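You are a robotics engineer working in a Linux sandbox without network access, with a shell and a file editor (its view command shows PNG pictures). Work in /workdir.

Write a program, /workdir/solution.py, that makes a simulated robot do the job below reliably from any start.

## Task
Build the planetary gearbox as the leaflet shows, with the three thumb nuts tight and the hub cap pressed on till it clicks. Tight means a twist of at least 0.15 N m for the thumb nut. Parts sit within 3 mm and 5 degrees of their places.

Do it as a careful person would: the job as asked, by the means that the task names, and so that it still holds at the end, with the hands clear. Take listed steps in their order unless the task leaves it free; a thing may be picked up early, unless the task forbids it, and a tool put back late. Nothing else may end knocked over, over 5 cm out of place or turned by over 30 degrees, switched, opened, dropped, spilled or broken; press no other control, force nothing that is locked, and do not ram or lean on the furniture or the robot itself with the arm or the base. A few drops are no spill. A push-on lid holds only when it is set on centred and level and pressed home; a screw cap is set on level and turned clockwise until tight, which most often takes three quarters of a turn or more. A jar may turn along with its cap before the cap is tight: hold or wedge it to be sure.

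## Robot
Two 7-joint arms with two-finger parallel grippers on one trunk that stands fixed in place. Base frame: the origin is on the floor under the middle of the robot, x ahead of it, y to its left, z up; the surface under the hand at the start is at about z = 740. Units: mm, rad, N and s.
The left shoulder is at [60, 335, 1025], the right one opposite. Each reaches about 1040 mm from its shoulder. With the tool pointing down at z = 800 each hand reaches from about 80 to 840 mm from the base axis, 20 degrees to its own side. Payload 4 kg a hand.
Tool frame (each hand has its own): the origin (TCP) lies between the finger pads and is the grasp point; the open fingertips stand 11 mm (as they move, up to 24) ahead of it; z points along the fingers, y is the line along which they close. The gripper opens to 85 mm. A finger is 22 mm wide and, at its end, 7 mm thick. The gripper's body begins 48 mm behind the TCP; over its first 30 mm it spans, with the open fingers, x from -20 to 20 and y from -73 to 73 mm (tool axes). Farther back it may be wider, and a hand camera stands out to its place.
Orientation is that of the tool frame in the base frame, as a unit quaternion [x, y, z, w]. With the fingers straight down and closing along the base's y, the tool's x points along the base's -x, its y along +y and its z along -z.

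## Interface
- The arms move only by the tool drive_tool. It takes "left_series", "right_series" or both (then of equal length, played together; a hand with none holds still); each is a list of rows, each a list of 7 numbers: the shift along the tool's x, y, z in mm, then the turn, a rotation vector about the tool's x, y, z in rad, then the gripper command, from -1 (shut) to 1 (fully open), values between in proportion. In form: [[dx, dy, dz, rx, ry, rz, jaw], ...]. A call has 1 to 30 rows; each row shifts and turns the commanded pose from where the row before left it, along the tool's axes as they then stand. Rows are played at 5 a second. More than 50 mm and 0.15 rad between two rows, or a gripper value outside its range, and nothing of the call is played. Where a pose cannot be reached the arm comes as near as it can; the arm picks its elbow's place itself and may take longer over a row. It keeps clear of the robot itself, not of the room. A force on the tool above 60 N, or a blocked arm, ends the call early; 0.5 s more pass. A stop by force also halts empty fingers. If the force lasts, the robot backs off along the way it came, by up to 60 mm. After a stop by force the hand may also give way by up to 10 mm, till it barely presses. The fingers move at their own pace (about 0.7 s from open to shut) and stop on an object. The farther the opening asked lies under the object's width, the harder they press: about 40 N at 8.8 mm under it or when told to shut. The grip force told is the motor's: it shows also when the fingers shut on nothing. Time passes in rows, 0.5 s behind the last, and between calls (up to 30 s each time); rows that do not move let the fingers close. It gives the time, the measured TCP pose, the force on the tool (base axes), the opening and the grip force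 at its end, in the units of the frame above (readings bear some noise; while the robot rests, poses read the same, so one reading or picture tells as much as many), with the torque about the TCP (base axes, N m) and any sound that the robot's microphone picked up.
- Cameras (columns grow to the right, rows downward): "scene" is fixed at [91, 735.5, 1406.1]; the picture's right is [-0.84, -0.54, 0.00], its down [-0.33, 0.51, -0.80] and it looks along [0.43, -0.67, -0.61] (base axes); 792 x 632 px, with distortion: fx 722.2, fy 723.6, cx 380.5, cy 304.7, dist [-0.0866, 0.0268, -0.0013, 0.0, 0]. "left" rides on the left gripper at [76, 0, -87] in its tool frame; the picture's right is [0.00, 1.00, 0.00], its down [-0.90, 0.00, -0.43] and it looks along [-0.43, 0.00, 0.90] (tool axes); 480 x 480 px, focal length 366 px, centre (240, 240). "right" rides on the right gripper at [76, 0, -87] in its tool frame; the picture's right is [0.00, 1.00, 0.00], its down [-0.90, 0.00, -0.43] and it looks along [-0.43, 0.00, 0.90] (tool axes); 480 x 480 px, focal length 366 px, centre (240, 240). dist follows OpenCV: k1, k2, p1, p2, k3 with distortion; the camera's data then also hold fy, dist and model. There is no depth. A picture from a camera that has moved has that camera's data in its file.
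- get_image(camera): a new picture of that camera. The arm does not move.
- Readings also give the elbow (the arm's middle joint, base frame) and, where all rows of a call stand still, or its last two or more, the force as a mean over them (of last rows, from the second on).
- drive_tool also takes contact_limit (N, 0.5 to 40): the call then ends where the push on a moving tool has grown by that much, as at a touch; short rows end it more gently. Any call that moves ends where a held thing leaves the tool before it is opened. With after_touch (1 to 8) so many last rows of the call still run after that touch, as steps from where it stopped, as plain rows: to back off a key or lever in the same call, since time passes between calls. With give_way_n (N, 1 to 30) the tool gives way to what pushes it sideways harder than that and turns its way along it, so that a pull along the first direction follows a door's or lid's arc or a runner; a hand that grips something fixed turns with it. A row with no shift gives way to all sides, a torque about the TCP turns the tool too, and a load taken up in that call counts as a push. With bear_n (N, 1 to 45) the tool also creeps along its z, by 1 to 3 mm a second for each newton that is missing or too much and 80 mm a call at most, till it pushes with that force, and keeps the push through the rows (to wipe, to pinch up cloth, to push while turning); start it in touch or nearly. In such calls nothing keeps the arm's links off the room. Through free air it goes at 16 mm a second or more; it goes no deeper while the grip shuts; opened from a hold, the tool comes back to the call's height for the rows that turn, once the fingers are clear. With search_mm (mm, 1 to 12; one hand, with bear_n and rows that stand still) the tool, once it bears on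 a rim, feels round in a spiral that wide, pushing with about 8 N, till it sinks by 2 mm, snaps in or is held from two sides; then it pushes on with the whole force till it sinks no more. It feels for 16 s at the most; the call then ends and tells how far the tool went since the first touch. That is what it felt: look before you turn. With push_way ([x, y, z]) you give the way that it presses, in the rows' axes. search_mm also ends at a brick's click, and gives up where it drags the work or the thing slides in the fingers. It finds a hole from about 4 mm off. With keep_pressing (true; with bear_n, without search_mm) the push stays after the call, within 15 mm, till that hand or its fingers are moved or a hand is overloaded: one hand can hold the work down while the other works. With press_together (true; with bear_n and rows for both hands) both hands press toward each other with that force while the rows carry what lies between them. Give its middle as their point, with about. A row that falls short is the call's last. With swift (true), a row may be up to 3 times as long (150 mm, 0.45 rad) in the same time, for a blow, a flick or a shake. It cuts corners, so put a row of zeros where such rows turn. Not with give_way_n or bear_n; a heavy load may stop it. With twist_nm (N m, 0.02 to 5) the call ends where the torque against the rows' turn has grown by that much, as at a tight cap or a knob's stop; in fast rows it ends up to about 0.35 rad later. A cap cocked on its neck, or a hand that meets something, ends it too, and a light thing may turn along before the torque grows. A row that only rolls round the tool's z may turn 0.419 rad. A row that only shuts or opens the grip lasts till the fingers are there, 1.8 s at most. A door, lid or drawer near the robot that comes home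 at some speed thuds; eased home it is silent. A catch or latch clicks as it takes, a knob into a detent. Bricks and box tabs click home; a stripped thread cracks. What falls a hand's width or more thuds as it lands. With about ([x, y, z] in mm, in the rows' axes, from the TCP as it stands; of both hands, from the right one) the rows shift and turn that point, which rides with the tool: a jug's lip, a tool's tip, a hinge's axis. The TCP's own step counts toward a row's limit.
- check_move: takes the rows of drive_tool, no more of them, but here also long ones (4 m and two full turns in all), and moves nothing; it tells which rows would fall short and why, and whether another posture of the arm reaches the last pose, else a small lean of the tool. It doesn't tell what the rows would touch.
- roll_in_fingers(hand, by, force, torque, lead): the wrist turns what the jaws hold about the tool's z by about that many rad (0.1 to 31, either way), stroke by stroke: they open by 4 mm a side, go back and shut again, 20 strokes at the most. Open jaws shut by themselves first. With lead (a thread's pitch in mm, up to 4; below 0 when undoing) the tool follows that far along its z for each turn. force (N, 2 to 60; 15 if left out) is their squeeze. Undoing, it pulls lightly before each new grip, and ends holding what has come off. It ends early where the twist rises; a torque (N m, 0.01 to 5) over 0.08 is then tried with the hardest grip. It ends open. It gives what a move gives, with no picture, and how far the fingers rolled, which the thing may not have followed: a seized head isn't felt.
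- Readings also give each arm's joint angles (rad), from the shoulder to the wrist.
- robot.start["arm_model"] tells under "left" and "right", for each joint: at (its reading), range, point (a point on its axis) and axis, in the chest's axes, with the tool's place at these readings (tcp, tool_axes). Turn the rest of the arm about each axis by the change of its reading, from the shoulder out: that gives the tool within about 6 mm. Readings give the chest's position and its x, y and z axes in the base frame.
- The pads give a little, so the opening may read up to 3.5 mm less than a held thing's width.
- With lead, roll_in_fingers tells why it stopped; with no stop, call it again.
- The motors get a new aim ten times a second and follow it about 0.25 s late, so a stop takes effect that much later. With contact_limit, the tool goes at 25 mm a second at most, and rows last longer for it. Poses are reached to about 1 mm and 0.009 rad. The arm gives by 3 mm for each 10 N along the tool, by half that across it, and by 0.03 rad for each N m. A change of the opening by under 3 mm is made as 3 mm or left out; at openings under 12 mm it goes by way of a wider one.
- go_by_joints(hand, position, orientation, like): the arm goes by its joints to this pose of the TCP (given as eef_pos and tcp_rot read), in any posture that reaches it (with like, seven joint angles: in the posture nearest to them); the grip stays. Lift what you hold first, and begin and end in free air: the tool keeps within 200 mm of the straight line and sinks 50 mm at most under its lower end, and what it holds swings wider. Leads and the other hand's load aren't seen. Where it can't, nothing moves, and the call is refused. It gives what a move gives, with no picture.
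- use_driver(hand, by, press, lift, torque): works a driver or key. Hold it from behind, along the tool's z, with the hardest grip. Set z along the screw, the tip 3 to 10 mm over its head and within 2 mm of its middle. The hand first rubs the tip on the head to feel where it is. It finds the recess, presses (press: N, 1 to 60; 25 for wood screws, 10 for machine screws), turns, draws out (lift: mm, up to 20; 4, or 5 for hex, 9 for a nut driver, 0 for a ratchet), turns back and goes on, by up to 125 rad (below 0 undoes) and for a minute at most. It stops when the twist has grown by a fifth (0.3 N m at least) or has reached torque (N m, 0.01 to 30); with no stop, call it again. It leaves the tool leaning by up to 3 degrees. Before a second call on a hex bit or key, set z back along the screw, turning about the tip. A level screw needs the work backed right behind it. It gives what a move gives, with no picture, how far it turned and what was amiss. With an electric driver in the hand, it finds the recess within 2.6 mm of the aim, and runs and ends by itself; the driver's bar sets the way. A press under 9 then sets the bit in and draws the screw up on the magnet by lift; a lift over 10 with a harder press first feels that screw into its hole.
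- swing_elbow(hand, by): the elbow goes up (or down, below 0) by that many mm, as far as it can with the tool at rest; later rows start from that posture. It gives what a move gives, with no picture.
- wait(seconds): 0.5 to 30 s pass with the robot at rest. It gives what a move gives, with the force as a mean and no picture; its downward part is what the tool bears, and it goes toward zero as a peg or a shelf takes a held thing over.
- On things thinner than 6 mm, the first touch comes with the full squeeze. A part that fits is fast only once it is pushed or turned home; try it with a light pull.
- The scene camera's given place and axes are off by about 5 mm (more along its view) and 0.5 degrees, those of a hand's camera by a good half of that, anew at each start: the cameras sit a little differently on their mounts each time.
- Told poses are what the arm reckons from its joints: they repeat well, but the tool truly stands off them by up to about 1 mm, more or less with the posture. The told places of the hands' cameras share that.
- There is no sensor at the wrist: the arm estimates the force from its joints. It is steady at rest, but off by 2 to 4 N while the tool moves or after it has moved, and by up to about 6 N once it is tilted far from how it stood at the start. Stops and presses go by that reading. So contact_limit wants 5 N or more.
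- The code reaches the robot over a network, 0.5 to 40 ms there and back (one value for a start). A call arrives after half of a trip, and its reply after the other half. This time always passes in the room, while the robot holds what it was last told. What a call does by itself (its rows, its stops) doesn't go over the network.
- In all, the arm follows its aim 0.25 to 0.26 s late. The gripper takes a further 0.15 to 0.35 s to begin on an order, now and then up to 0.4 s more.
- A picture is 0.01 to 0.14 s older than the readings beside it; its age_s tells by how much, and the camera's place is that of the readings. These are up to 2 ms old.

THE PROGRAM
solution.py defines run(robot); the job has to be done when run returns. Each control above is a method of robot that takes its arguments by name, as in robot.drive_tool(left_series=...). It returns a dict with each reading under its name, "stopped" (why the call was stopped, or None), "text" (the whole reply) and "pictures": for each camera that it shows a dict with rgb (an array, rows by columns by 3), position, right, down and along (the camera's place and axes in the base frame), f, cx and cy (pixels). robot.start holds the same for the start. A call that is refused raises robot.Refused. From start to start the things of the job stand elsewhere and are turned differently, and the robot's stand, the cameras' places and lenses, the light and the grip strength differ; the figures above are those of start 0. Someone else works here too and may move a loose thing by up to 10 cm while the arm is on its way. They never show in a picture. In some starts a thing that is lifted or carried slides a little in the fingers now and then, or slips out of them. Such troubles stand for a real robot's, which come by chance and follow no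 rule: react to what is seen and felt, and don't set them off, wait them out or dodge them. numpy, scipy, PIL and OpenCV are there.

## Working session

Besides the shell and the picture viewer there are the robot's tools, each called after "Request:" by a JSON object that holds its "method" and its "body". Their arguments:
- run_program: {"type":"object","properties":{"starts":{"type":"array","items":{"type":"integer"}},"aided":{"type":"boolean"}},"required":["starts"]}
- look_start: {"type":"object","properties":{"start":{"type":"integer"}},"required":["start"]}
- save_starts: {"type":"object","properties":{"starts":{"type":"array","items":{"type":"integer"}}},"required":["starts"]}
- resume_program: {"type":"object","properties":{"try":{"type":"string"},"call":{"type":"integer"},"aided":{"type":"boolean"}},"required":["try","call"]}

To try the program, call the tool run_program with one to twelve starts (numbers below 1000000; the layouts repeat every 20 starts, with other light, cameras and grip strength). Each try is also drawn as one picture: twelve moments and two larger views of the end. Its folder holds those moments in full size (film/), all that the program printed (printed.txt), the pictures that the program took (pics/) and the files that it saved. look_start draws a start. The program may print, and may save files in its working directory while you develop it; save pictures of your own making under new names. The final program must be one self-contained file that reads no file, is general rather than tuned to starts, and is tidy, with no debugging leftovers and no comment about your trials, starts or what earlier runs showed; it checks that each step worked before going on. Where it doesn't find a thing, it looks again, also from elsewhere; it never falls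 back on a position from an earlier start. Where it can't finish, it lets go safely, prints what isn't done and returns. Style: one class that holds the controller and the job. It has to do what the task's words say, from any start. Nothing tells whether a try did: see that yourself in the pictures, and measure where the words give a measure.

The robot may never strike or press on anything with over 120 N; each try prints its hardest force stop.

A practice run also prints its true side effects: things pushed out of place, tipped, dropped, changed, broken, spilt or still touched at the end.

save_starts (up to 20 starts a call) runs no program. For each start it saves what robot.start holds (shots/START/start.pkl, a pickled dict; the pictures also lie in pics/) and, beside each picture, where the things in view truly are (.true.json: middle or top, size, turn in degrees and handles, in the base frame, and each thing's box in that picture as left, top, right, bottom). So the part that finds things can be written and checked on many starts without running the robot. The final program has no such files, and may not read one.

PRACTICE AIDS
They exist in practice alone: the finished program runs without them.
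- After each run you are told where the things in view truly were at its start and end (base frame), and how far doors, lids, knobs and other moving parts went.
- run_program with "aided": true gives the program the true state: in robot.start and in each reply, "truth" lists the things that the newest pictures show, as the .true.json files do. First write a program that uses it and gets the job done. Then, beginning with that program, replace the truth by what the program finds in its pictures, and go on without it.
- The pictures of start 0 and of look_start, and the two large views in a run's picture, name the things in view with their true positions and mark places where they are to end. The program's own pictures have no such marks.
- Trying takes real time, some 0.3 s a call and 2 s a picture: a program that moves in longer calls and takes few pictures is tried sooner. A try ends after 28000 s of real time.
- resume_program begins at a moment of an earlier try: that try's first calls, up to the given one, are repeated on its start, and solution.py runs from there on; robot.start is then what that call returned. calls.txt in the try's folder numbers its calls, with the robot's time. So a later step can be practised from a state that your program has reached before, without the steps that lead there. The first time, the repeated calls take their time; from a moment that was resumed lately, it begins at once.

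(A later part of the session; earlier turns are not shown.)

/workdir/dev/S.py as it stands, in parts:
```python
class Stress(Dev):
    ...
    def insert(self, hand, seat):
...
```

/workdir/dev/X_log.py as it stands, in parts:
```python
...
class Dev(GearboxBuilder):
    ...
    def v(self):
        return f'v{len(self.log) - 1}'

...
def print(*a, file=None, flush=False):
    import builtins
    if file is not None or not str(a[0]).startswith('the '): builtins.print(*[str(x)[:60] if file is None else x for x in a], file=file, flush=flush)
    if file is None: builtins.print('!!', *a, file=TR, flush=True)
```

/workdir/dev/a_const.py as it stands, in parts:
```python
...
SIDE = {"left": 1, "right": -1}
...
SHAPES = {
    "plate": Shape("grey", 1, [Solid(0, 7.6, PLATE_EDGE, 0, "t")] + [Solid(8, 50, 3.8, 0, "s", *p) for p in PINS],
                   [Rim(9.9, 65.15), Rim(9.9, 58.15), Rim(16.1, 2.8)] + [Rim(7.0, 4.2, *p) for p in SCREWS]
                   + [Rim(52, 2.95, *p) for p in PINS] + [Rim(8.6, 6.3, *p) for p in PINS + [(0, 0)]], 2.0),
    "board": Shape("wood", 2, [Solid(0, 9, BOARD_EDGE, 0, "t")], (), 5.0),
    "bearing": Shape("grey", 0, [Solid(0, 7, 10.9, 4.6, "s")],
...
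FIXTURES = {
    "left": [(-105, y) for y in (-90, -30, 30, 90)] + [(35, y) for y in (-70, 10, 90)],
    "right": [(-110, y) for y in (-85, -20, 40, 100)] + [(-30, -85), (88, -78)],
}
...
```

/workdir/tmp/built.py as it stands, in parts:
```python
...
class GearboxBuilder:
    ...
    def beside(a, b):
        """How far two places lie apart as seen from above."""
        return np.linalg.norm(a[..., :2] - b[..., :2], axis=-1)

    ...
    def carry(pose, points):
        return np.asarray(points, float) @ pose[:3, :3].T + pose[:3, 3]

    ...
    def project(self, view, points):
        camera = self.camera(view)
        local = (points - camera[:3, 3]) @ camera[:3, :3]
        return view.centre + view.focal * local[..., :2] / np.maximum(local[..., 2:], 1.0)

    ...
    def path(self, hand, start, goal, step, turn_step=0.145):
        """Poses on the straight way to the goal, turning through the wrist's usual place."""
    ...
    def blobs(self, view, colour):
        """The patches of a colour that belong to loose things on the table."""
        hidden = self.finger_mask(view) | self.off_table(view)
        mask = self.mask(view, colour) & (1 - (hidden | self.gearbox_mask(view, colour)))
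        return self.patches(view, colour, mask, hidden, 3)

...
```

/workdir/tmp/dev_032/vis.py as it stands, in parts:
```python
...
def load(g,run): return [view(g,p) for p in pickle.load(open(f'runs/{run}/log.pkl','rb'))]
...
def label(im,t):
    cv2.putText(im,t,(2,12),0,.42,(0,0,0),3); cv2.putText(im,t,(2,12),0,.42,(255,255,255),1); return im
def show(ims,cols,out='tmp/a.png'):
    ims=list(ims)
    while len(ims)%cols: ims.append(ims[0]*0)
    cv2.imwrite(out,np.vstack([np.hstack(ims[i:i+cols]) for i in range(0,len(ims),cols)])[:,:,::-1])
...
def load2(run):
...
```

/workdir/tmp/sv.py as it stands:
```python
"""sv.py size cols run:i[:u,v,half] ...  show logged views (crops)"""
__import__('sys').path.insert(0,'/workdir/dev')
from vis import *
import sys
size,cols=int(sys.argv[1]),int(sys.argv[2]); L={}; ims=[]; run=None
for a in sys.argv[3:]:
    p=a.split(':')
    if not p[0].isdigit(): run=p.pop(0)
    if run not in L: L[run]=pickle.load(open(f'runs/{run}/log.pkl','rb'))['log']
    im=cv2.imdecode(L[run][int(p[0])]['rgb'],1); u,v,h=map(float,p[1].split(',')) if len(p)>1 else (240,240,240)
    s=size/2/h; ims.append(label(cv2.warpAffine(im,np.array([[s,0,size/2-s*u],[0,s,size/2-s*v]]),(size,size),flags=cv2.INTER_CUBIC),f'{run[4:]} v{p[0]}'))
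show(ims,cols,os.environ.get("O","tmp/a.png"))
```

```bash
cd /workdir && cat dev/g_pick.py dev/f_room.py
```

```text
    # ------------------------------------------------------------------ taking parts

    def tool_poses(self, grip, turns, pitches, depths, offsets):
        """Poses of the tool in a part's frame, with the middle of the band so deep between the pads."""
        attitudes = np.array([self.spin(turn) @ self.pose((0, grip.middle, np.mean(grip.band)), (0, pitch, 0)) @ DOWN @ self.spin(flip)
                              for turn in turns for pitch in pitches for flip in (0, np.pi)])
        shifts = np.array([self.pose((offset, 0, depth - self.tip(grip.width))) for depth in depths for offset in offsets])
        return (attitudes[:, None] @ shifts).reshape(-1, 4, 4)

    def rated_holds(self, part, width, tools, costs):
        """The holds with those of these poses that come from above, for either hand, the best first."""
        tilts = np.arccos(np.clip(-tools[:, :3, 2] @ part.pose[2, :3], -1, 1))
        tools, costs = tools[tilts < 1.1], (costs + 2 * tilts ** 2)[tilts < 1.1]
        if not len(tools):
            return []
        world = part.pose @ tools
        strains = {hand: np.maximum(self.strain(hand, world), self.strain(hand, self.backed(world, APPROACH)))
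                   + 0.7 * (hand != part.hand) for hand in SIDE}
        costs = costs + sum(8.0 * (np.linalg.norm((world - bad)[:, :3] * (40, 40, 40, 1), axis=(1, 2)) < 25) for bad in self.bad_grasps)
        rough = costs + self.crowding(world, self.tip_corners(width + 7))
        holds = []
        for hand in SIDE:
            keep = np.argsort(rough + strains[hand])[:300]
            for spare, cost in ((13, 0), (7, 1.5)):
                points = self.hand_points(width, width + spare)
                total = cost + self.crowding(world[keep], points) + 0.5 * self.crowding(self.backed(world[keep], 15), points)
                holds += [Hold(hand, tools[k], width, width + spare, c + costs[k] + strains[hand][k]) for k, c in zip(keep, total)]
        return sorted(holds, key=lambda hold: hold.cost)

    def tip_corners(self, width):
        return np.array([(x, y, self.tip(width)) for x in (-11, 11) for y in (-width / 2 - 3, width / 2 + 3)])

    def straight_holds(self, part):
        """Holds along the part's axis, with which it can go straight into the gearbox."""
        grip = GRIPS[part.name]
        turns = np.radians(grip.phase + 360 / grip.fold * np.arange(grip.fold if grip.middle else grip.fold // 2))
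        offsets = (0,) if grip.middle or part.name == "nut" else (0, -3, 3)
        tools = self.tool_poses(grip, turns, (0,), np.mean(grip.band) - np.array(grip.levels), offsets)
        aside = np.abs((tools[:, :3, 0] * tools[:, :3, 3]).sum(1))
        return self.rated_holds(part, grip.width, tools, 0.6 * aside + 0.4 * (tools[:, 2, 3] - tools[:, 2, 3].min()))

    def slanted_holds(self, part, lean):
        """Holds at any slant, with which the part can be set down upright (lean 0) or on its side (a right angle)."""
        grip, model = GRIPS[part.name], self.models[part.name]
        body = np.vstack([self.corners(*box) for box in HAND_BODY]) + 6 * UP
        tools, costs = [], []
        for slant in np.radians((0, 12, 24, 34, 43, 51, 57)):
            flat = self.tool_poses(grip, (0,), (lean + slant,), np.arange(-2, 9.0), np.arange(-9, 10.0))
            back = np.linalg.inv(flat)
            band = back[:, None, :3, 3] + back[:, None, :3, 2] * (np.arange(*grip.band) + 0.5)[:, None]
            bite = ((np.abs(band[..., 0]) < 10) & (band[..., 2] < self.tip(grip.width) - 1)).sum(1)
            tips, rest = (self.carry_all(flat, points) for points in (self.tip_corners(grip.width), body))
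            over_table = np.minimum(*((p[..., 0] + model.radius if lean else p[..., 2]).min(1) for p in (tips, rest)))
            cost = 8 * np.exp(-bite / 2.5) + np.maximum(1.5 - over_table, 0) + 2 * slant ** 2
            sound = (bite >= 3) & (over_table > -3) & (tips[..., 2].min(1) > grip.ledge + 0.5)
            tools.append(flat[sound])
            costs.append(cost[sound])
        turns = np.array([self.spin(np.radians(grip.phase + 360 * k / grip.fold)) for k in range(grip.fold)])
        tools = (turns[:, None] @ np.vstack(tools)).reshape(-1, 4, 4)
        return self.rated_holds(part, grip.width, tools, np.tile(np.concatenate(costs), grip.fold))

    def face_holds(self, part):
        """Holds by the two faces, with which a part that stands on its edge can be set down on its side."""
        if part.name not in FACE_BITES:
            return []
        model, fold = self.models[part.name], GRIPS[part.name].fold
        back = model.radius + self.tip(model.height) - FACE_BITES[part.name]
        tools = [self.spin(2 * np.pi * k / fold) @ self.pose(model.middle + (0, back, 0), (np.pi / 2, 0, 0)) @ self.spin(flip)
                 for k in range(fold) for flip in (0, np.pi)]
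        return self.rated_holds(part, model.height, np.array(tools), 0)

    def set_down(self, hand, name, held, lean=0.0, onward=None):
        """The best pose in which to leave a part on the table, and its cost.

        held is its pose in the hand, and onward what it costs each hand to seat it afterwards.
        """
        model, tool = self.models[name], np.linalg.inv(held)
        axis = np.cross(tool[:3, 2], UP)
        axis /= np.linalg.norm(axis) + 1e-9
        pitch = np.arccos(np.clip(-tool[2, 2], -1, 1))
        again = self.pose(model.middle, axis * (lean / 2 - pitch)) @ self.pose(-model.middle) @ tool
        resting = self.pose((0, 0, model.radius if lean else model.middle[2]), -lean * axis) @ self.pose(-model.middle)
        spots, room = self.free_spots(model.radius + 4)
        poses = np.array([self.spin(turn) @ resting for turn in np.radians(np.arange(0, 360, 30))])[:, None].repeat(len(spots), 1)
        poses[..., :3, 3] += spots
        costs = np.tile(6 * np.exp((model.radius - room) / 18) + np.abs(spots[:, 1] - self.plate[1, 3]) / 250, len(poses))
        poses = poses.reshape(-1, 4, 4)
        costs += np.maximum(self.strain(hand, poses @ tool), self.strain(hand, self.lifted(poses @ tool, 60)))
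        costs += np.min([self.strain(other, poses @ again @ self.spin(flip)) + (onward or {}).get(other, 0)
                         for other in SIDE for flip in (0, np.pi)], axis=0)
        keep = np.argsort(costs)[:80]
        width = GRIPS[name].width
        costs = costs[keep] + self.crowding(self.lifted(poses[keep] @ tool, 5), self.hand_points(width, width + 10))
        return poses[keep[costs.argmin()]], costs.min()

    def plans(self, part, seat):
        """The ways to bring the part to its seat, or first to a better place, the best first."""
        def some(holds, count, every=1):
            return [hold for hand in SIDE for hold in [h for h in holds if h.hand == hand][:count * every:every]]

        plans = []
        if self.tilt(part.pose) < LEVEL:
            for hold in some(self.straight_holds(part), 16):
                target, cost = self.placing(hold.hand, seat, np.linalg.inv(hold.tool))
                plans.append(Plan(hold.cost + cost, part, hold, self.plate @ target, True))
        if min((plan.cost for plan in plans), default=np.inf) > 8:
            grip, lying = GRIPS[part.name], self.tilt(part.pose) > 1.2
            tools = self.tool_poses(grip, np.radians([grip.phase]), (0,), (np.mean(grip.band) - grip.levels[0],), (0,))
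            onward = {hand: min(self.placing(hand, seat, np.linalg.inv(tool))[1] for tool in tools) for hand in SIDE}
            ways = [(part, self.slanted_holds(part, 0), 0), (part, self.face_holds(part), np.pi / 2)]
            if lying:
                ways.append((part, self.slanted_holds(part, np.pi / 2), np.pi / 2))
            if lying and part.name in TWO_FACED:
                flipped = part._replace(pose=self.other_face(part.name, part.pose))
                ways.append((flipped, self.slanted_holds(flipped, 0), 0))
            for seen_as, holds, lean in ways:
                for hold in some(holds, 6, 10):
                    goal, cost = self.set_down(hold.hand, part.name, np.linalg.inv(hold.tool), lean, onward)
                    plans.append(Plan(hold.cost + cost + (20 if lean else 6), seen_as, hold, goal, False))
        return sorted(plans, key=lambda plan: plan.cost)

    def choose_plan(self, part, seat):
        """The best plan that the arm can follow."""
        for plan in self.plans(part, seat):
            hand, grasp, release = plan.hold.hand, plan.part.pose @ plan.hold.tool, plan.goal @ plan.hold.tool
            above = self.lifted(release, max(TABLE + HOVER - plan.goal[2, 3], 15))
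            if self.within_reach(hand, self.backed(grasp, APPROACH), grasp, self.lifted(grasp, 60), above, release):
                return plan
        self.set_posture("left")
        self.set_posture("right")
        raise Setback(f"the {part.name} is out of reach")

    def check_hold(self, hand):
        if self.held and self.held.hand == hand and abs(self.width(hand) - self.held.width) > 3.5:
            name, self.held = self.held.name, None
            raise Setback(f"the {name} is not in the fingers")

    def touch_limit(self, hand):
        """The push that ends a careful move, before it would shift a held part in the fingers."""
        return float(np.clip(0.3 * self.reading[hand + "_grasp_force"], 7, 9)) if self.held else 9.0

    def pick(self, part, hold):
        """Takes the part after a last look at it. Returns whether the hand holds it."""
        hand = hold.hand
        self.bad_grasps.append(part.pose @ hold.tool)
        views = [] if hand == part.hand else [self.look_at(hand, self.middle_of(part.name, part.pose), (55, -30, 95))]
        if not self.reach(hand, self.backed(part.pose @ hold.tool, APPROACH), opening=hold.opening):
            return False
        views.append(self.look(hand))
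        slack = (1, 1, 0.2 if hand == part.hand else 0.8, 0.005, 0.005, 0.03)
        fit = self.best(self.fit(part.name, self.pose((x, y, 0)) @ part.pose, views, slack, (3, 2, 1.5, 1), self.gearbox())
                        for x in (0, -1.5, 1.5) for y in (0, -1.5, 1.5))
        if fit.support < 0.6 * part.support:
            return False
        tool = fit.pose @ hold.tool
        if not self.move(hand, self.backed(tool, APPROACH - 3), tool, step=6, contact_limit=self.touch_limit(hand)):
            self.move(hand, opening=max(hold.width - 12, 0), rest=1)
        if abs(self.width(hand) - hold.width) > 3:
            self.let_go(hand, hold.opening)
            return False
        self.bad_grasps.pop()
        self.held = SimpleNamespace(hand=hand, name=part.name, width=hold.width, pose=np.linalg.inv(self.tool(hand)) @ fit.pose)
        self.held.pose[1, 3] = np.linalg.inv(hold.tool)[1, 3]
        around = np.linalg.norm(self.cell_places(0)[..., :2] - part.pose[:2, 3], axis=2) < self.models[part.name].radius + 6
        self.clutter[around] = TABLE + 20
        self.move(hand, self.lifted(tool, 8), self.lifted(tool, 24), step=8)
        return True

    def let_go(self, hand, opening):
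        self.held = None
        self.move(hand, opening=opening, rest=1)
        self.move(hand, self.backed(self.aim[hand], 10), self.backed(self.aim[hand], APPROACH), step=20)

    def measure_held(self, view):
        """Brings the held part's pose in the hand up to date, also where it has slid in the fingers."""
        name, guess, others = self.held.name, view.tool @ self.held.pose, self.gearbox()
        best = self.fit(name, guess, [view], (1, 0.5, 0.3, 0.005, 0.01, 0.1), (4, 3, 2, 1.5, 1, 1), others, view.tool)
        slid = self.best(self.fit(name, self.lifted(guess, z), [view], (1, 0.5, 3, 0.01, 0.15, 0.1),
                                  (6, 4, 3, 2, 1.5, 1, 1), others, view.tool) for z in (-7, -3, 0, 3))
        if slid.support > 1.12 * best.support:
            best = slid
        if best.support < SEEN - 0.05:
            raise Setback(f"the {name} does not lie well in the fingers")
        self.held.pose = np.linalg.inv(view.tool) @ best.pose
        return best

    def put_down(self, hand, goal):
        """Sets the held part down in this pose, by feel."""
        if self.reach(hand, self.lifted(goal @ np.linalg.inv(self.held.pose), 20)):
            tool = goal @ np.linalg.inv(self.held.pose)
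            self.move(hand, *(self.lifted(tool, z) for z in (6, 4, 2, 0.5, -1, -2.5, -4)), step=4, contact_limit=7)
            self.let_go(hand, self.held.width + 10)
        else:
            raise Setback("the free place is out of reach")

    # ------------------------------------------------------------------ keeping clear of things

    @staticmethod
    def cells(points):
        index = ((points[..., :2] - MAP_CORNER) / MAP_CELL + 0.5).astype(int)
        return index[..., 0].clip(0, MAP_SIZE[0] - 1), index[..., 1].clip(0, MAP_SIZE[1] - 1)

    @staticmethod
    def cell_places(z):
        places = np.dstack(np.meshgrid(*map(np.arange, MAP_SIZE), indexing="ij")) * MAP_CELL + MAP_CORNER
        return np.dstack([places, np.full(MAP_SIZE, z)])

    def from_plate(self, points):
        """How far outside the plate's square these points lie."""
        return np.abs(self.carry(np.linalg.inv(self.plate), points)[..., :2]).max(-1) - 78

    def chart_table(self, wood, seen):
        """Maps where the table's top is, and takes what lies beyond its ends for walls."""
        rows = wood.sum(1) > 0.35 * seen.sum(1)
        front = rows & (self.cell_places(TABLE)[:, 0, 0] < self.plate[0, 3] - 90)
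        columns = wood[front].sum(0) > 0.35 * seen[front].sum(0)
        self.top_of_table = np.outer(rows, columns)
        ys = np.flatnonzero(columns) * MAP_CELL + MAP_CORNER[1]
        self.table_ends = {hand: (side * ys).max() for hand, side in SIDE.items()}
        self.ground[:, ~columns] = TABLE + 600

    def chart_ground(self, wood):
        """Maps the heights of the boards and of the leaflet that leans behind the plate."""
        places = self.cell_places(TABLE)
        off_boards = np.min([(np.abs(self.carry(np.linalg.inv(board), places)[..., :2]) - (145, 135)).max(2)
                             for board in self.boards], axis=0)
        behind = (wood < 0.7) & (places[..., 0] > self.plate[0, 3] + 60) & (self.from_plate(places) > 10) & (off_boards > 45)
        behind = cv2.morphologyEx((behind & (self.ground == TABLE)).astype(np.uint8), cv2.MORPH_OPEN, np.ones((3, 3), np.uint8))
        _, patches, sizes, _ = cv2.connectedComponentsWithStats(cv2.morphologyEx(behind, cv2.MORPH_CLOSE, np.ones((11, 11), np.uint8)))
        behind &= sizes[patches, cv2.CC_STAT_AREA] * MAP_CELL ** 2 > 3000
        behind = cv2.morphologyEx(np.maximum.accumulate(behind), cv2.MORPH_CLOSE, np.ones((1, 61), np.uint8))
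        self.ground = np.maximum(self.ground, TABLE + 2 * MAP_CELL * cv2.distanceTransform(behind, cv2.DIST_L2, 3))
        self.ground[off_boards < 0] = BOARD_TOP

    def heights(self):
        """The map of all that stands on the table."""
        heights = np.maximum(self.ground, self.clutter)
        for name, pose in self.gearbox():
            for solid in SHAPES[name].solids:
                rims = [np.c_[xy + (solid.x, solid.y), np.full(len(xy), solid.top)] for xy in map(self.polygon, (solid.outer, solid.inner))]
                cells = [np.transpose(self.cells(self.carry(pose, rim))[::-1]).astype(np.int32) for rim in rims]
                heights = np.maximum(heights, cv2.fillPoly(np.zeros_like(heights), cells, pose[2, 3] + solid.top))
        return heights

    def chart_clutter(self, views, middle, span, part=None):
        """Maps how high the loose things round a place may stand, as far as all views agree."""
        places = self.cell_places(TABLE)
        region = (np.abs(places[..., :2] - middle[:2]) < span).all(2)
        levels = np.arange(3, 61, 3.0)
        points = places[region] + levels[:, None, None] * UP
        seen, filled = np.zeros(points.shape[:2], int), np.ones(points.shape[:2], bool)
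        for view in views:
            tallest = np.max([self.mask(view, colour) * height for colour, height in TALLEST.items()], axis=0)
            known = self.finger_mask(view) | self.gearbox_mask(view) | self.off_table(view)
            if part:
                known |= cv2.dilate(self.outline_of(part.name, part.pose, view, known.shape), np.ones((7, 7), np.uint8))
            tallest = np.pad(np.where(known, -1.0, cv2.medianBlur(tallest, 3)), 1, constant_values=-1)
            column, row = np.moveaxis((self.project(view, points) + 1.5).astype(int).clip(0, len(tallest) - 1), 2, 0)
            found = tallest[row, column]
            seen += found >= 0
            filled &= (found < 0) | (found >= levels[:, None])
        heights = TABLE + ((filled & (seen > 1)) * (levels[:, None] + 2)).max(0)
        self.clutter[region] = np.where((seen > 1).any(0) | bool(part), heights, self.clutter[region])

    def hand_points(self, closed, opening):
        """Points in the tool's frame all over the hand, as its fingers go from one opening to the other."""
        def grid(low, high, gaps):
            lines = [np.linspace(a, b, int(np.ceil((b - a) / gap)) + 1) for a, b, gap in zip(low, high, gaps)]
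            return np.array(np.meshgrid(*lines)).reshape(3, -1).T

        fingers = []
        for (low, near), (far, high), gaps in zip(self.finger_boxes(closed), self.finger_boxes(opening),
                                                  ((4, 4, 13), (9, 7, 16), (10, 11, 15))):
            fingers.append(grid(low, (*high[:2], near[2]), gaps))
        fingers = np.vstack(fingers)
        body = [grid(*box, (15, 15, 40)) for box in HAND_BODY] + [grid(*WRIST, (50, 50, 100))]
        return np.vstack([fingers, fingers * (1, -1, 1)] + body)

    def crowding(self, tools, points):
        """How badly the hand meets things in each of these poses: 0 with room to spare, 10 where it dips 2.5 mm into one."""
        points = self.carry_all(tools.astype(np.float32), points.astype(np.float32))
        heights, cells = self.heights(), self.cells(points)
        cost = np.zeros(len(tools))
        for margin, weight, deepest in ((0, 4, 10), (1, 1.5, 3), (2, 0.5, 3), (4, 0.15, 3), (7, 0.05, 3)):
            near = cv2.dilate(heights, cv2.getStructuringElement(cv2.MORPH_ELLIPSE, (2 * margin + 1,) * 2))
            cost += weight * (near[cells] + 1 - points[..., 2]).max(1).clip(0, deepest)
        return cost

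    def free_spots(self, radius):
        """Places on the bare table with room for this radius, and how much room they have."""
        bare = (self.heights() <= TABLE + 1) & self.top_of_table
        room = cv2.distanceTransform(bare.astype(np.uint8), cv2.DIST_L2, 3)[::10, ::10] * MAP_CELL
        if room.max() <= radius:
            raise Setback("there is no free place on the table")
        return self.cell_places(TABLE)[::10, ::10][room > radius], room[room > radius]
```

```bash
cd /workdir && cat > tmp/ld.sh <<'EOF'
#!/bin/sh
# ld.sh RUN lines chars : the last step of a trace
n=$(grep -n '^== [0-9]' runs/$1/trace.txt | tail -1 | cut -d: -f1); echo "#### $1"; tail -n +$n runs/$1/trace.txt | cut -c1-${3:-170} | head -${2:-30}
EOF
sh tmp/ld.sh 034_start41 26; sh tmp/ld.sh 034_start43 22; sh tmp/ld.sh 034_start44 16; sh tmp/ld.sh 034_start48 24;  sh tmp/ld.sh 034_start53 1; grep -A12 "DROP spacer" runs/034_start53/trace.txt | cut -c1-150 | head -30
```

```text
#### 034_start41
== 12 call 709 t976 real 999
spider
  inspect v233 [ 642. -259.  756.] [ 640.48 -260.45  754.08] tilt 0 s0.60
  plan right seats cost 1.2/0.1 open 76.5 turn [  0.   0. -40.] in tool [-0.   15.25 19.48] 
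  pick v234 True w 63.6 grip 30.7
  held v235 shift [-0.15 -0.43  0.21] turn [-0.1  0.3  0.1] s0.59 
  lower gap 24.5 [-1.12  1.24] [-0.62  2.51] turn [ 0. -1. 64.]
!! the spider does not lie well in the fingers
  review v237 ABSENT [ 0.12 -0.23 -0.75] tilt 1.4 s0.24 [10, 6, 4, 6]
  fallen v238 None 2s
  inspect v240 [ 750. -380.  744.] [ 749.69 -380.51  739.37] tilt 0 s0.60
  plan right seats cost 2.1/1.0 open 76.5 turn [-0. -0.  5.] in tool [-0.   15.25 19.48] 
  pick v241 True w 63.6 grip 31.0
  DROP spider 75 [ 701.2  -213.21  806.24] [312.13  72.51  65.88]
!! the spider is not in the fingers
  review v242 ABSENT [ 0.01 -0.04 -1.61] tilt 0.6 s0.24 [10, 6, 4, 6]
  fallen v243 None 2s
  inspect v245 [ 666. -148.  749.] [ 689.63 -187.12  748.5 ] tilt 0 s0.62
  plan right seats cost 1.4/0.2 open 76.5 turn [ -0.  -0. -35.] in tool [  0.   -15.25  19.48] 
  pick v246 True w 63.6 grip 31.3
  held v247 shift [-0.22  0.29 -0.3 ] turn [ 0.2 -0.6  0.2] s0.56 
  lower gap 26.1 [ 2.05 -0.44] [ 1.11 -1.77] turn [   1.   -0. -116.]
  held v248 shift [-0.3   0.01 -0.22] turn [ 0.  -9.3 -0. ] s0.55 SLID
  lower gap 27.7 [ 7.3  -2.87] [ 7.24 -4.07] turn [   8.  -10. -116.]
  held v249 shift [-0.28 -0.03 -0.03] turn [ 0.  -6.7  0.1] s0.56 SLID
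  lower gap 28.4 [10.68 -5.29] [12.28 -6.25] turn [  12.  -16. -115.]
#### 034_start43
== 10 call 506 t700 real 638
spacer
  inspect v150 [434. 275. 756.] [437.58 276.04 737.22] tilt 8 s0.50
  plan left SHIFT cost 22.5/14.5 open 27 turn [ -3.   2. -56.] in tool [-10.87   0.    35.  ] to [730. 160. 740.] r[ 0.  0. 60.] turn [-12.  -2.  15.] 4s
  pick v151 True w 13.2 grip 19.8
    #524 t730 drive_tool {} pos[554.  224.  841.9] F[ 0.   0.7 -0.2] w1.5 stop=stopped in row 7 (left hand): the held thing left the tool; the commanded pose is now the m
!! the spacer is not in the fingers
  plate v152 [ 0.11 -1.39  0.38] [-0.02 -0.08 -0.37] True
  review v152 ABSENT [-0.24 -0.47  8.71] tilt 1.5 s0.31 [9, 5, 8, 6]
  fallen v153 None 5s
  inspect v154 [554. 224. 749.] None
  inspect v155 [431. 155. 756.] None
  inspect v156 [436. 335. 756.] None
  survey left v160 45
  inspect v162 [731. 115. 756.] [726.24 111.97 748.84] tilt 0 s0.65
  plan left seats cost 1.4/0.8 open 27 turn [ 0. -0. -0.] in tool [-0.  -0.  34.2] 
  pick v163 True w 14.0 grip 19.5
  DROP spacer 12 [629.79  22.53 803.91] [-47.93 -10.7   63.68]
!! the spacer is not in the fingers
  review v164 ABSENT [-0.24  0.51 -0.96] tilt 1.4 s0.37 [9, 5, 8, 6]
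  fallen v166 [-20.11  25.09  13.83] tilt 89 s0.51 18s
  plan left SHIFT cost 66.9/59.2 open 21 turn [-54.   8. -19.] in tool [-2.97 -0.   30.66] to [470.  20. 740.] r[ 0.  0. 30.] turn [34. -0. -0.] 17s
#### 034_start44
== 14 call 738 t1031 real 1018
nut
  inspect v210 [ 300. -290.  756.] [ 300.91 -289.76  748.77] tilt 0 s0.61
  plan right SHIFT cost 8.8/0.9 open 38 turn [-11.   5. -45.] in tool [ 0.87  0.   27.7 ] to [ 610. -300.  740.] r[ 0.  0. 60.] turn [-12.   0.  -0.] 3s
  pick v211 True w 24.8 grip 40.2
  review v212 ABSENT [-0.15 -0.65 -0.67] tilt 0.3 s0.29 [30, 15, 16, 18]
  fallen v213 None 2s
  inspect v215 [ 610. -300.  747.] [ 611.35 -299.25  739.51] tilt 0 s0.61
  plan right seats cost 0.3/0.0 open 38 turn [-0.  0. -0.] in tool [ 0.    0.   29.39] 
  pick v216 True w 24.8 grip 40.8
  DROP nut 12 [430.99 -41.82 804.25] [-21.17 -15.7   64.18]
!! the nut is not in the fingers
  review v217 ABSENT [-0.14  0.14 -0.73] tilt 0.6 s0.28 [30, 15, 19, 19]
  fallen v219 [  3.27 -37.96  21.9 ] tilt 180 s0.58 22s
  plan right SHIFT cost 84.0/63.1 open 38 turn [-31. -30.  86.] in tool [ 1.34 -0.   16.9 ] to [ 293.52 -106.11  752.43] r[-90.7  52.4  90.7] turn [50. 13. 28.] 7s
  pick v220 False w 37.6 grip 0.0
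#### 034_start48
== 3 call 229 t317 real 301
bearing
  inspect v77 [500. 260. 756.] None
  inspect v79 [327. 453. 756.] None
  inspect v81 [356. 210. 756.] None
  inspect v83 [356. 270. 756.] None
  survey left v87 47
  inspect v89 [500. 260. 756.] None
  inspect v91 [328. 454. 756.] None
  inspect v93 [356. 390. 756.] None
  inspect v95 [356. 270. 756.] None
  inspect v97 [295. 299. 756.] None
  survey right v101 53
  inspect v103 [ 350. -315.  756.] None
  inspect v105 [355. 210. 756.] None
  inspect v107 [ 281. -335.  756.] None
  inspect v108 [ 424. -325.  756.] None
  inspect v109 [706. 265. 756.] None
  inspect v111 [356. 330. 756.] None
  inspect v113 [ 701. -164.  756.] None
  inspect v114 [726. 275. 756.] None
  inspect v116 [680. 253. 756.] None
  inspect v117 [ 524. -101.  756.] None
  inspect v118 [ 678. -160.  756.] None
#### 034_start53
== 11 call 640 t925 real 929
  DROP spacer 75 [478.03 180.98 804.39] [-128.43   59.45   64.46]
!! the spacer is not in the fingers
  review v175 ABSENT [ 0.01 -0.49 -0.78] tilt 1.0 s0.31 [16, 1, 0, 30]
  fallen v176 None 2s
  inspect v177 [440. 116. 749.] None
  inspect v179 [355. 338. 756.] [354.28 338.47 748.98] tilt 0 s0.68
  plan left seats cost 4.7/4.5 open 27 turn [ 0. -0.  2.] in tool [-0.  -0.  34.2] 
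  pick v180 True w 13.9 grip 29.0
  held v181 shift [-0.65 -0.07 -0.03] turn [-0.  -0.1 -0.1] s0.70 
  lower gap 0.0 [-0.41 -0.02] [-0.39  0.58] turn [ 0. -0. 38.]
  held v182 shift [0.02 0.01 0.01] turn [0.  0.  0.1] s0.61 
  review v183 SEATED [ 0.41 -0.2   1.18] tilt 1.0 s0.66 [16, 1, 30, 30]
== 11 call 640 t925 real 929
```

```bash
cd /workdir && grep -A8 "DROP bearing" runs/034_start48/trace.txt | cut -c1-150 | head -32; python3 tmp/sv.py 400 4 034_start48:84 034_start48:85 034_start27:148 034_start27:150 034_start53:175 034_start53:176 034_start41:235 034_start41:237
```

```text
  DROP bearing 75 [369.52 250.13 804.35] [-157.67 -220.63   64.33]
!! the bearing is not in the fingers
  review v24 ABSENT [-0.14  0.19  0.18] tilt 0.2 s0.15 []
  fallen v25 None 4s
  inspect v26 [414. 190. 749.] None
  inspect v28 [354. 210. 756.] [355.08 209.95 754.8 ] tilt 0 s0.83
  plan left seats cost 3.5/3.1 open 35 turn [  0.   0. -53.] in tool [-0.    0.   25.62] 
  pick v29 True w 21.6 grip 32.3
  held v30 shift [-0.17 -0.11 -0.08] turn [-0.  -0.2  0.5] s0.87 
--
  DROP bearing 12 [531.49  68.31 803.75] [-33.93 -11.    63.84]
!! the bearing is not in the fingers
  review v38 ABSENT [ 0.06 -0.08 45.96] tilt 0.4 s0.31 []
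  fallen v40 [-29.28  12.63  19.5 ] tilt 90 s0.59 8s
  plan left SHIFT cost 22.9/1.6 open 35 turn [ 5. 15. 68.] in tool [10.42 -0.   21.4 ] to [309.09  96.62 750.9 ] r[-84.9 -49.  -69.3] turn [ 12.  -2. 
  pick v41 True w 22.0 grip 33.3
  review v42 ABSENT [-0.05  0.02 38.81] tilt 0.4 s0.15 []
  fallen v43 None 2s
  inspect v44 [310. 100. 751.] None
--
  DROP bearing 12 [505.47  74.65 802.97] [-31.92 -37.65  63.23]
!! the bearing is not in the fingers
  review v67 ABSENT [ 0.32 -0.35  2.89] tilt 0.4 s0.19 []
  fallen v69 [-29.38 -33.28   7.6 ] tilt 0 s0.49 13s
  plan left seats cost 9.3/9.1 open 35 turn [-0. -0. 83.] in tool [-3.   -0.   25.62] 
  pick v70 True w 22.0 grip 32.6
  held v71 shift [-0.18 -0.11 -0.05] turn [-0.  -0.1  0.3] s0.88 
  lower gap 0.5 [-0.32 -0.38] [ 0.49 -0.05] turn [ 0. -0. 12.]
  held v72 shift [ 0.06  0.   -0.02] turn [-0.  -0.1  0.2] s0.82 
```

View /workdir/tmp/a.png

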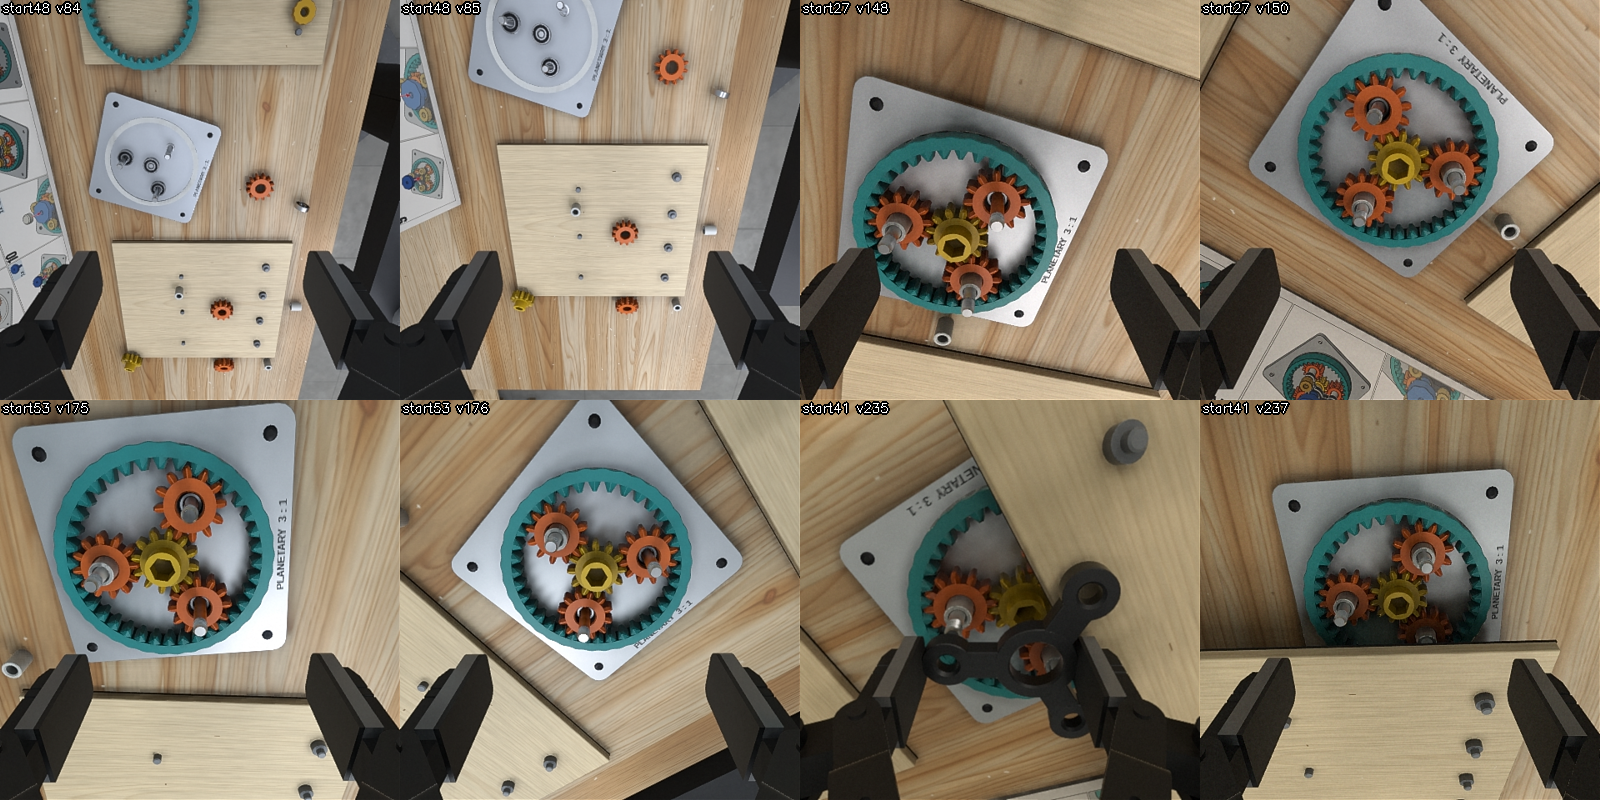

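```bash
cd /workdir && cat >> dev/vis.py <<'EOF'
def at_view(g,i,key=None):
    """state as at view i; maps from the state with this key (default: that step's)"""
    import zlib
    p=g.d['log'][i]; key=len(p['built']) if key is None else key
    st=pickle.loads(zlib.decompress(g.d['states'][key][1]))
    for k in ('ground','clutter','top_of_table','table_ends','boards','sightings'): setattr(g,k,st[k])
    g.plate=p['plate']; g.built=p['built']
def masked(g,v,colour,c,half=80,size=400):
    s=size/2/half; A=np.array([[s,0,size/2-s*c[0]],[0,s,size/2-s*c[1]]]); im=cv2.warpAffine(v.rgb,A,(size,size),flags=cv2.INTER_CUBIC)
    for b in g.blobs(v,colour):
        cs=cv2.findContours(cv2.warpAffine(b.filled,A,(size,size),flags=cv2.INTER_NEAREST),cv2.RETR_EXTERNAL,cv2.CHAIN_APPROX_SIMPLE)[0]
        cv2.drawContours(im,cs,-1,(0,255,255) if b.cut else (255,0,255),1)
        q=A@[*b.pixel,1]; cv2.putText(im,f'{b.area:.0f}',(int(q[0]),int(q[1])),0,.4,(0,255,0),1)
    return im
EOF
cat > tmp/t52.py <<'EOF'
import sys; sys.path.insert(0,'/workdir/dev')
from vis import *
ims=[]
for run,idx,p in (('034_start48',(44,84,85),(312,98,751)),('034_start27',(151,149,150),(478,172,749)),('034_start53',(177,175),(420,150,749))):
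    g,V=load2(run)
    for i in idx:
        at_view(g,i); v=V[i]; c=g.project(v,np.array(p,float)); ims.append(label(masked(g,v,'grey',c,60 if i in(44,84,85) else 120),f'{run} {i}'))
        print(run,i,[(b.place.round().tolist(),round(b.area),b.cut,b.whole,round(b.on_wood,2),round(b.bright,2),round(b.dark,2)) for b in g.blobs(v,'grey') if g.beside(b.place,np.array(p))<60])
show(ims,4)
EOF
python3 tmp/t52.py
```

```text
034_start48 44 [([312.0, 98.0, 756.0], 106, False, True, np.float64(1.0), np.float32(1.9), np.float64(0.0))]
034_start48 84 [([313.0, 98.0, 756.0], 109, False, True, np.float64(0.99), np.float32(1.68), np.float64(0.11))]
034_start48 85 [([312.0, 98.0, 756.0], 91, False, True, np.float64(1.0), np.float32(1.74), np.float64(0.0))]
034_start27 151 [([477.0, 184.0, 756.0], 150, False, True, np.float64(1.0), np.float32(1.74), np.float64(0.27))]
034_start27 149 [([477.0, 185.0, 756.0], 144, False, True, np.float64(1.0), np.float32(1.38), np.float64(0.33))]
034_start27 150 [([477.0, 184.0, 756.0], 123, False, False, np.float64(0.9), np.float32(1.69), np.float64(0.3))]
034_start53 177 []
034_start53 175 []
```

View /workdir/tmp/a.png

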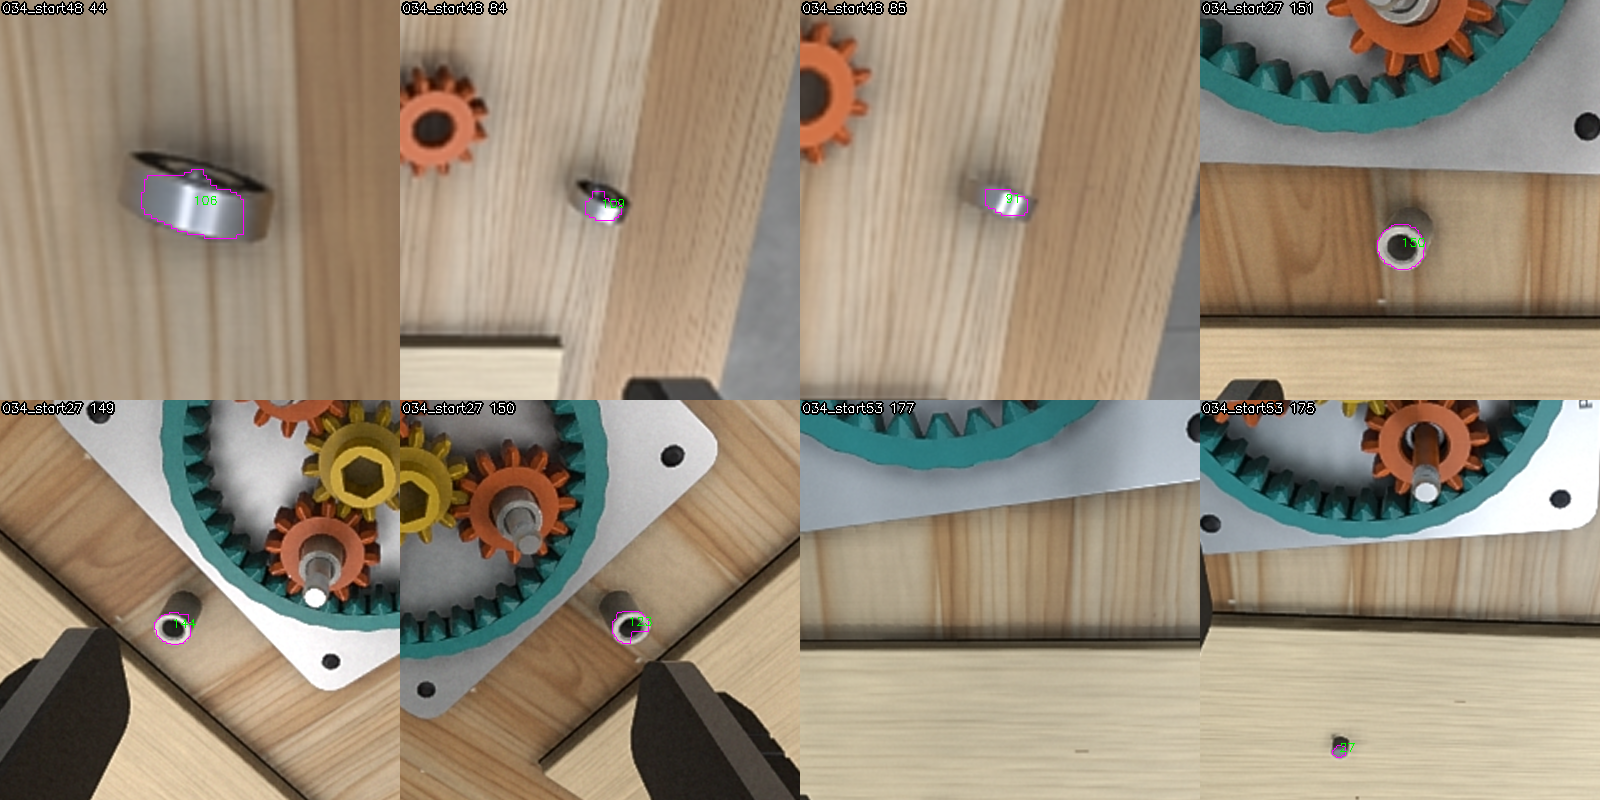

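```bash
cd /workdir && cat > tmp/t53.py <<'EOF'
import sys; sys.path.insert(0,'/workdir/dev')
from vis import *
import re,glob
rows=[]
for run in sorted(glob.glob('runs/03[34]_*')+glob.glob('runs/028_*')+glob.glob('runs/027_*')):
    run=run[5:]; g,V=load2(run); name=None
    for line in open(f'runs/{run}/trace.txt'):
        if line.strip() in SHAPES: name=line.strip()
        m=re.match(r'  inspect v(\d+) \[(.*?)\] (None|\[(.*?)\] tilt (\d+) s(.*))',line)
        if m and name in('spacer','cap','bearing'):
            i=int(m[1]); place=np.array(m[2].split(),float)
            if m[3]!='None': place=np.array(m[4].split(),float)
            at_view(g,i); bs=[]
            for v in V[i-1:i+1] if m[3]!='None' else [V[i]]:
                b=min((b for b in g.blobs(v,'grey') if not b.cut and b.area>40),key=lambda b:g.beside(b.place,place),default=None)
                if b and g.beside(b.place,place)<25: bs.append(b)
            pegs=np.vstack([g.carry(B,[(x,y,0) for x,y in FIXTURES[s]]) for s,B in zip(SIDE,g.boards)])
            d=g.beside(pegs,place); k=d.argmin()
            if bs: rows.append((run,i,name,m[3]!='None',m[5],m[6],place[2],int(k),d[k],[(round(b.area),round(float(b.bright),2),round(float(b.dark),2)) for b in bs]))
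pickle.dump(rows,open('tmp/rows.pkl','wb'))
EOF
python3 tmp/t53.py; cat > tmp/t54.py <<'EOF'
import pickle,numpy as np
R=pickle.load(open('/workdir/tmp/rows.pkl','rb'))
for name in ('bearing','spacer','cap'):
    T=[r for r in R if r[2]==name and r[3]]
    print(name,len(T),'support',np.percentile([float(r[5]) for r in T],[0,5,25,50]),'bright',np.percentile([max(b[1] for b in r[9]) for r in T],[0,5,25,50]))
    for r in T:
        if float(r[5])<.56 or max(b[1] for b in r[9])<1.0 and name!='bearing': print('  ',r[:6],round(r[6]),r[7],round(r[8]),r[9])
for ks in ((0,1,2,3),(4,5,6),(7,8,9,10),(11,),(12,)):
    P=[r for r in R if not r[3] and r[8]<5 and r[7] in ks]
    if P: print('pegs',ks,len(P),'bright',np.percentile([r[9][0][1] for r in P],[0,50,90,100]),'area',np.percentile([r[9][0][0] for r in P],[0,50,90,100]))
EOF
python3 tmp/t54.py | awk 'NR<=70' | cut -c1-150
```

```text
bearing 137 support [0.68  0.698 0.76  0.81 ] bright [0.99  1.264 1.36  1.43 ]
spacer 106 support [0.46 0.48 0.58 0.62] bright [0.85  0.89  1.32  1.365]
   ('027_start14', 120, 'spacer', True, '0', '0.55') 749 5 25 [(182, 1.36, 0.3), (158, 1.3, 0.33)]
   ('027_start14', 132, 'spacer', True, '0', '0.51') 749 4 1 [(178, 1.36, 0.34), (156, 1.23, 0.34)]
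   ('027_start7', 174, 'spacer', True, '88', '0.55') 747 4 105 [(232, 2.47, 0.0), (191, 2.4, 0.0)]
   ('028_start30', 100, 'spacer', True, '0', '0.54') 749 4 34 [(180, 1.35, 0.29), (160, 1.25, 0.3)]
   ('028_start30', 118, 'spacer', True, '0', '0.48') 749 4 93 [(181, 1.35, 0.25), (161, 1.19, 0.31)]
   ('034_start27', 153, 'spacer', True, '20', '0.49') 737 2 6 [(142, 0.86, 0.0), (129, 0.9, 0.16)]
   ('034_start27', 159, 'spacer', True, '21', '0.49') 737 2 6 [(143, 0.9, 0.0), (130, 0.89, 0.2)]
   ('034_start27', 165, 'spacer', True, '20', '0.48') 736 2 6 [(144, 0.89, 0.0), (130, 0.92, 0.16)]
   ('034_start27', 171, 'spacer', True, '21', '0.49') 737 2 6 [(144, 0.88, 0.0), (130, 0.87, 0.17)]
   ('034_start27', 177, 'spacer', True, '21', '0.49') 737 2 6 [(144, 0.89, 0.0), (129, 0.89, 0.16)]
   ('034_start27', 183, 'spacer', True, '20', '0.48') 736 2 6 [(144, 0.88, 0.0), (130, 0.91, 0.14)]
   ('034_start27', 189, 'spacer', True, '21', '0.49') 736 2 6 [(142, 0.89, 0.0), (130, 0.91, 0.16)]
   ('034_start27', 195, 'spacer', True, '9', '0.46') 737 2 2 [(145, 0.89, 0.0), (128, 0.88, 0.15)]
   ('034_start27', 201, 'spacer', True, '18', '0.46') 757 0 78 [(198, 0.88, 0.0), (165, 0.9, 0.19)]
   ('034_start27', 207, 'spacer', True, '21', '0.48') 757 0 77 [(183, 0.87, 0.01), (158, 0.87, 0.22)]
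   ('034_start41', 185, 'spacer', True, '14', '0.50') 737 2 4 [(140, 0.88, 0.0), (130, 0.88, 0.22)]
   ('034_start41', 190, 'spacer', True, '30', '0.49') 736 2 18 [(135, 0.84, 0.02), (128, 0.85, 0.34)]
   ('034_start41', 195, 'spacer', True, '22', '0.50') 736 2 14 [(142, 0.87, 0.0), (127, 0.89, 0.19)]
   ('034_start41', 201, 'spacer', True, '20', '0.48') 741 0 12 [(153, 0.88, 0.0), (140, 0.89, 0.18)]
   ('034_start43', 150, 'spacer', True, '8', '0.50') 737 2 4 [(136, 0.85, 0.02), (129, 0.86, 0.23)]
   ('034_start44', 150, 'spacer', True, '90', '0.49') 757 4 86 [(267, 1.46, 0.0), (221, 1.33, 0.0)]
   ('034_start53', 191, 'spacer', True, '21', '0.48') 737 2 6 [(139, 0.88, 0.0), (128, 0.89, 0.23)]
cap 27 support [0.53  0.546 0.575 0.58 ] bright [1.35 1.44 1.53 1.74]
   ('028_start36', 242, 'cap', True, '0', '0.54') 740 11 79 [(391, 1.87, 0.0), (369, 1.82, 0.0)]
   ('033_start34', 244, 'cap', True, '0', '0.53') 749 7 39 [(446, 1.54, 0.0), (417, 1.63, 0.0)]
pegs (0, 1, 2, 3) 29 bright [0.87  0.89  1.336 1.4  ] area [118.  129.  317.4 794. ]
pegs (4, 5, 6) 3 bright [0.88  0.89  0.898 0.9  ] area [41.  42.  43.6 44. ]
pegs (7, 8, 9, 10) 19 bright [0.92 0.94 0.96 0.97] area [242. 252. 255. 256.]
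pegs (11,) 2 bright [0.99  0.995 0.999 1.   ] area [679. 684. 688. 689.]
```

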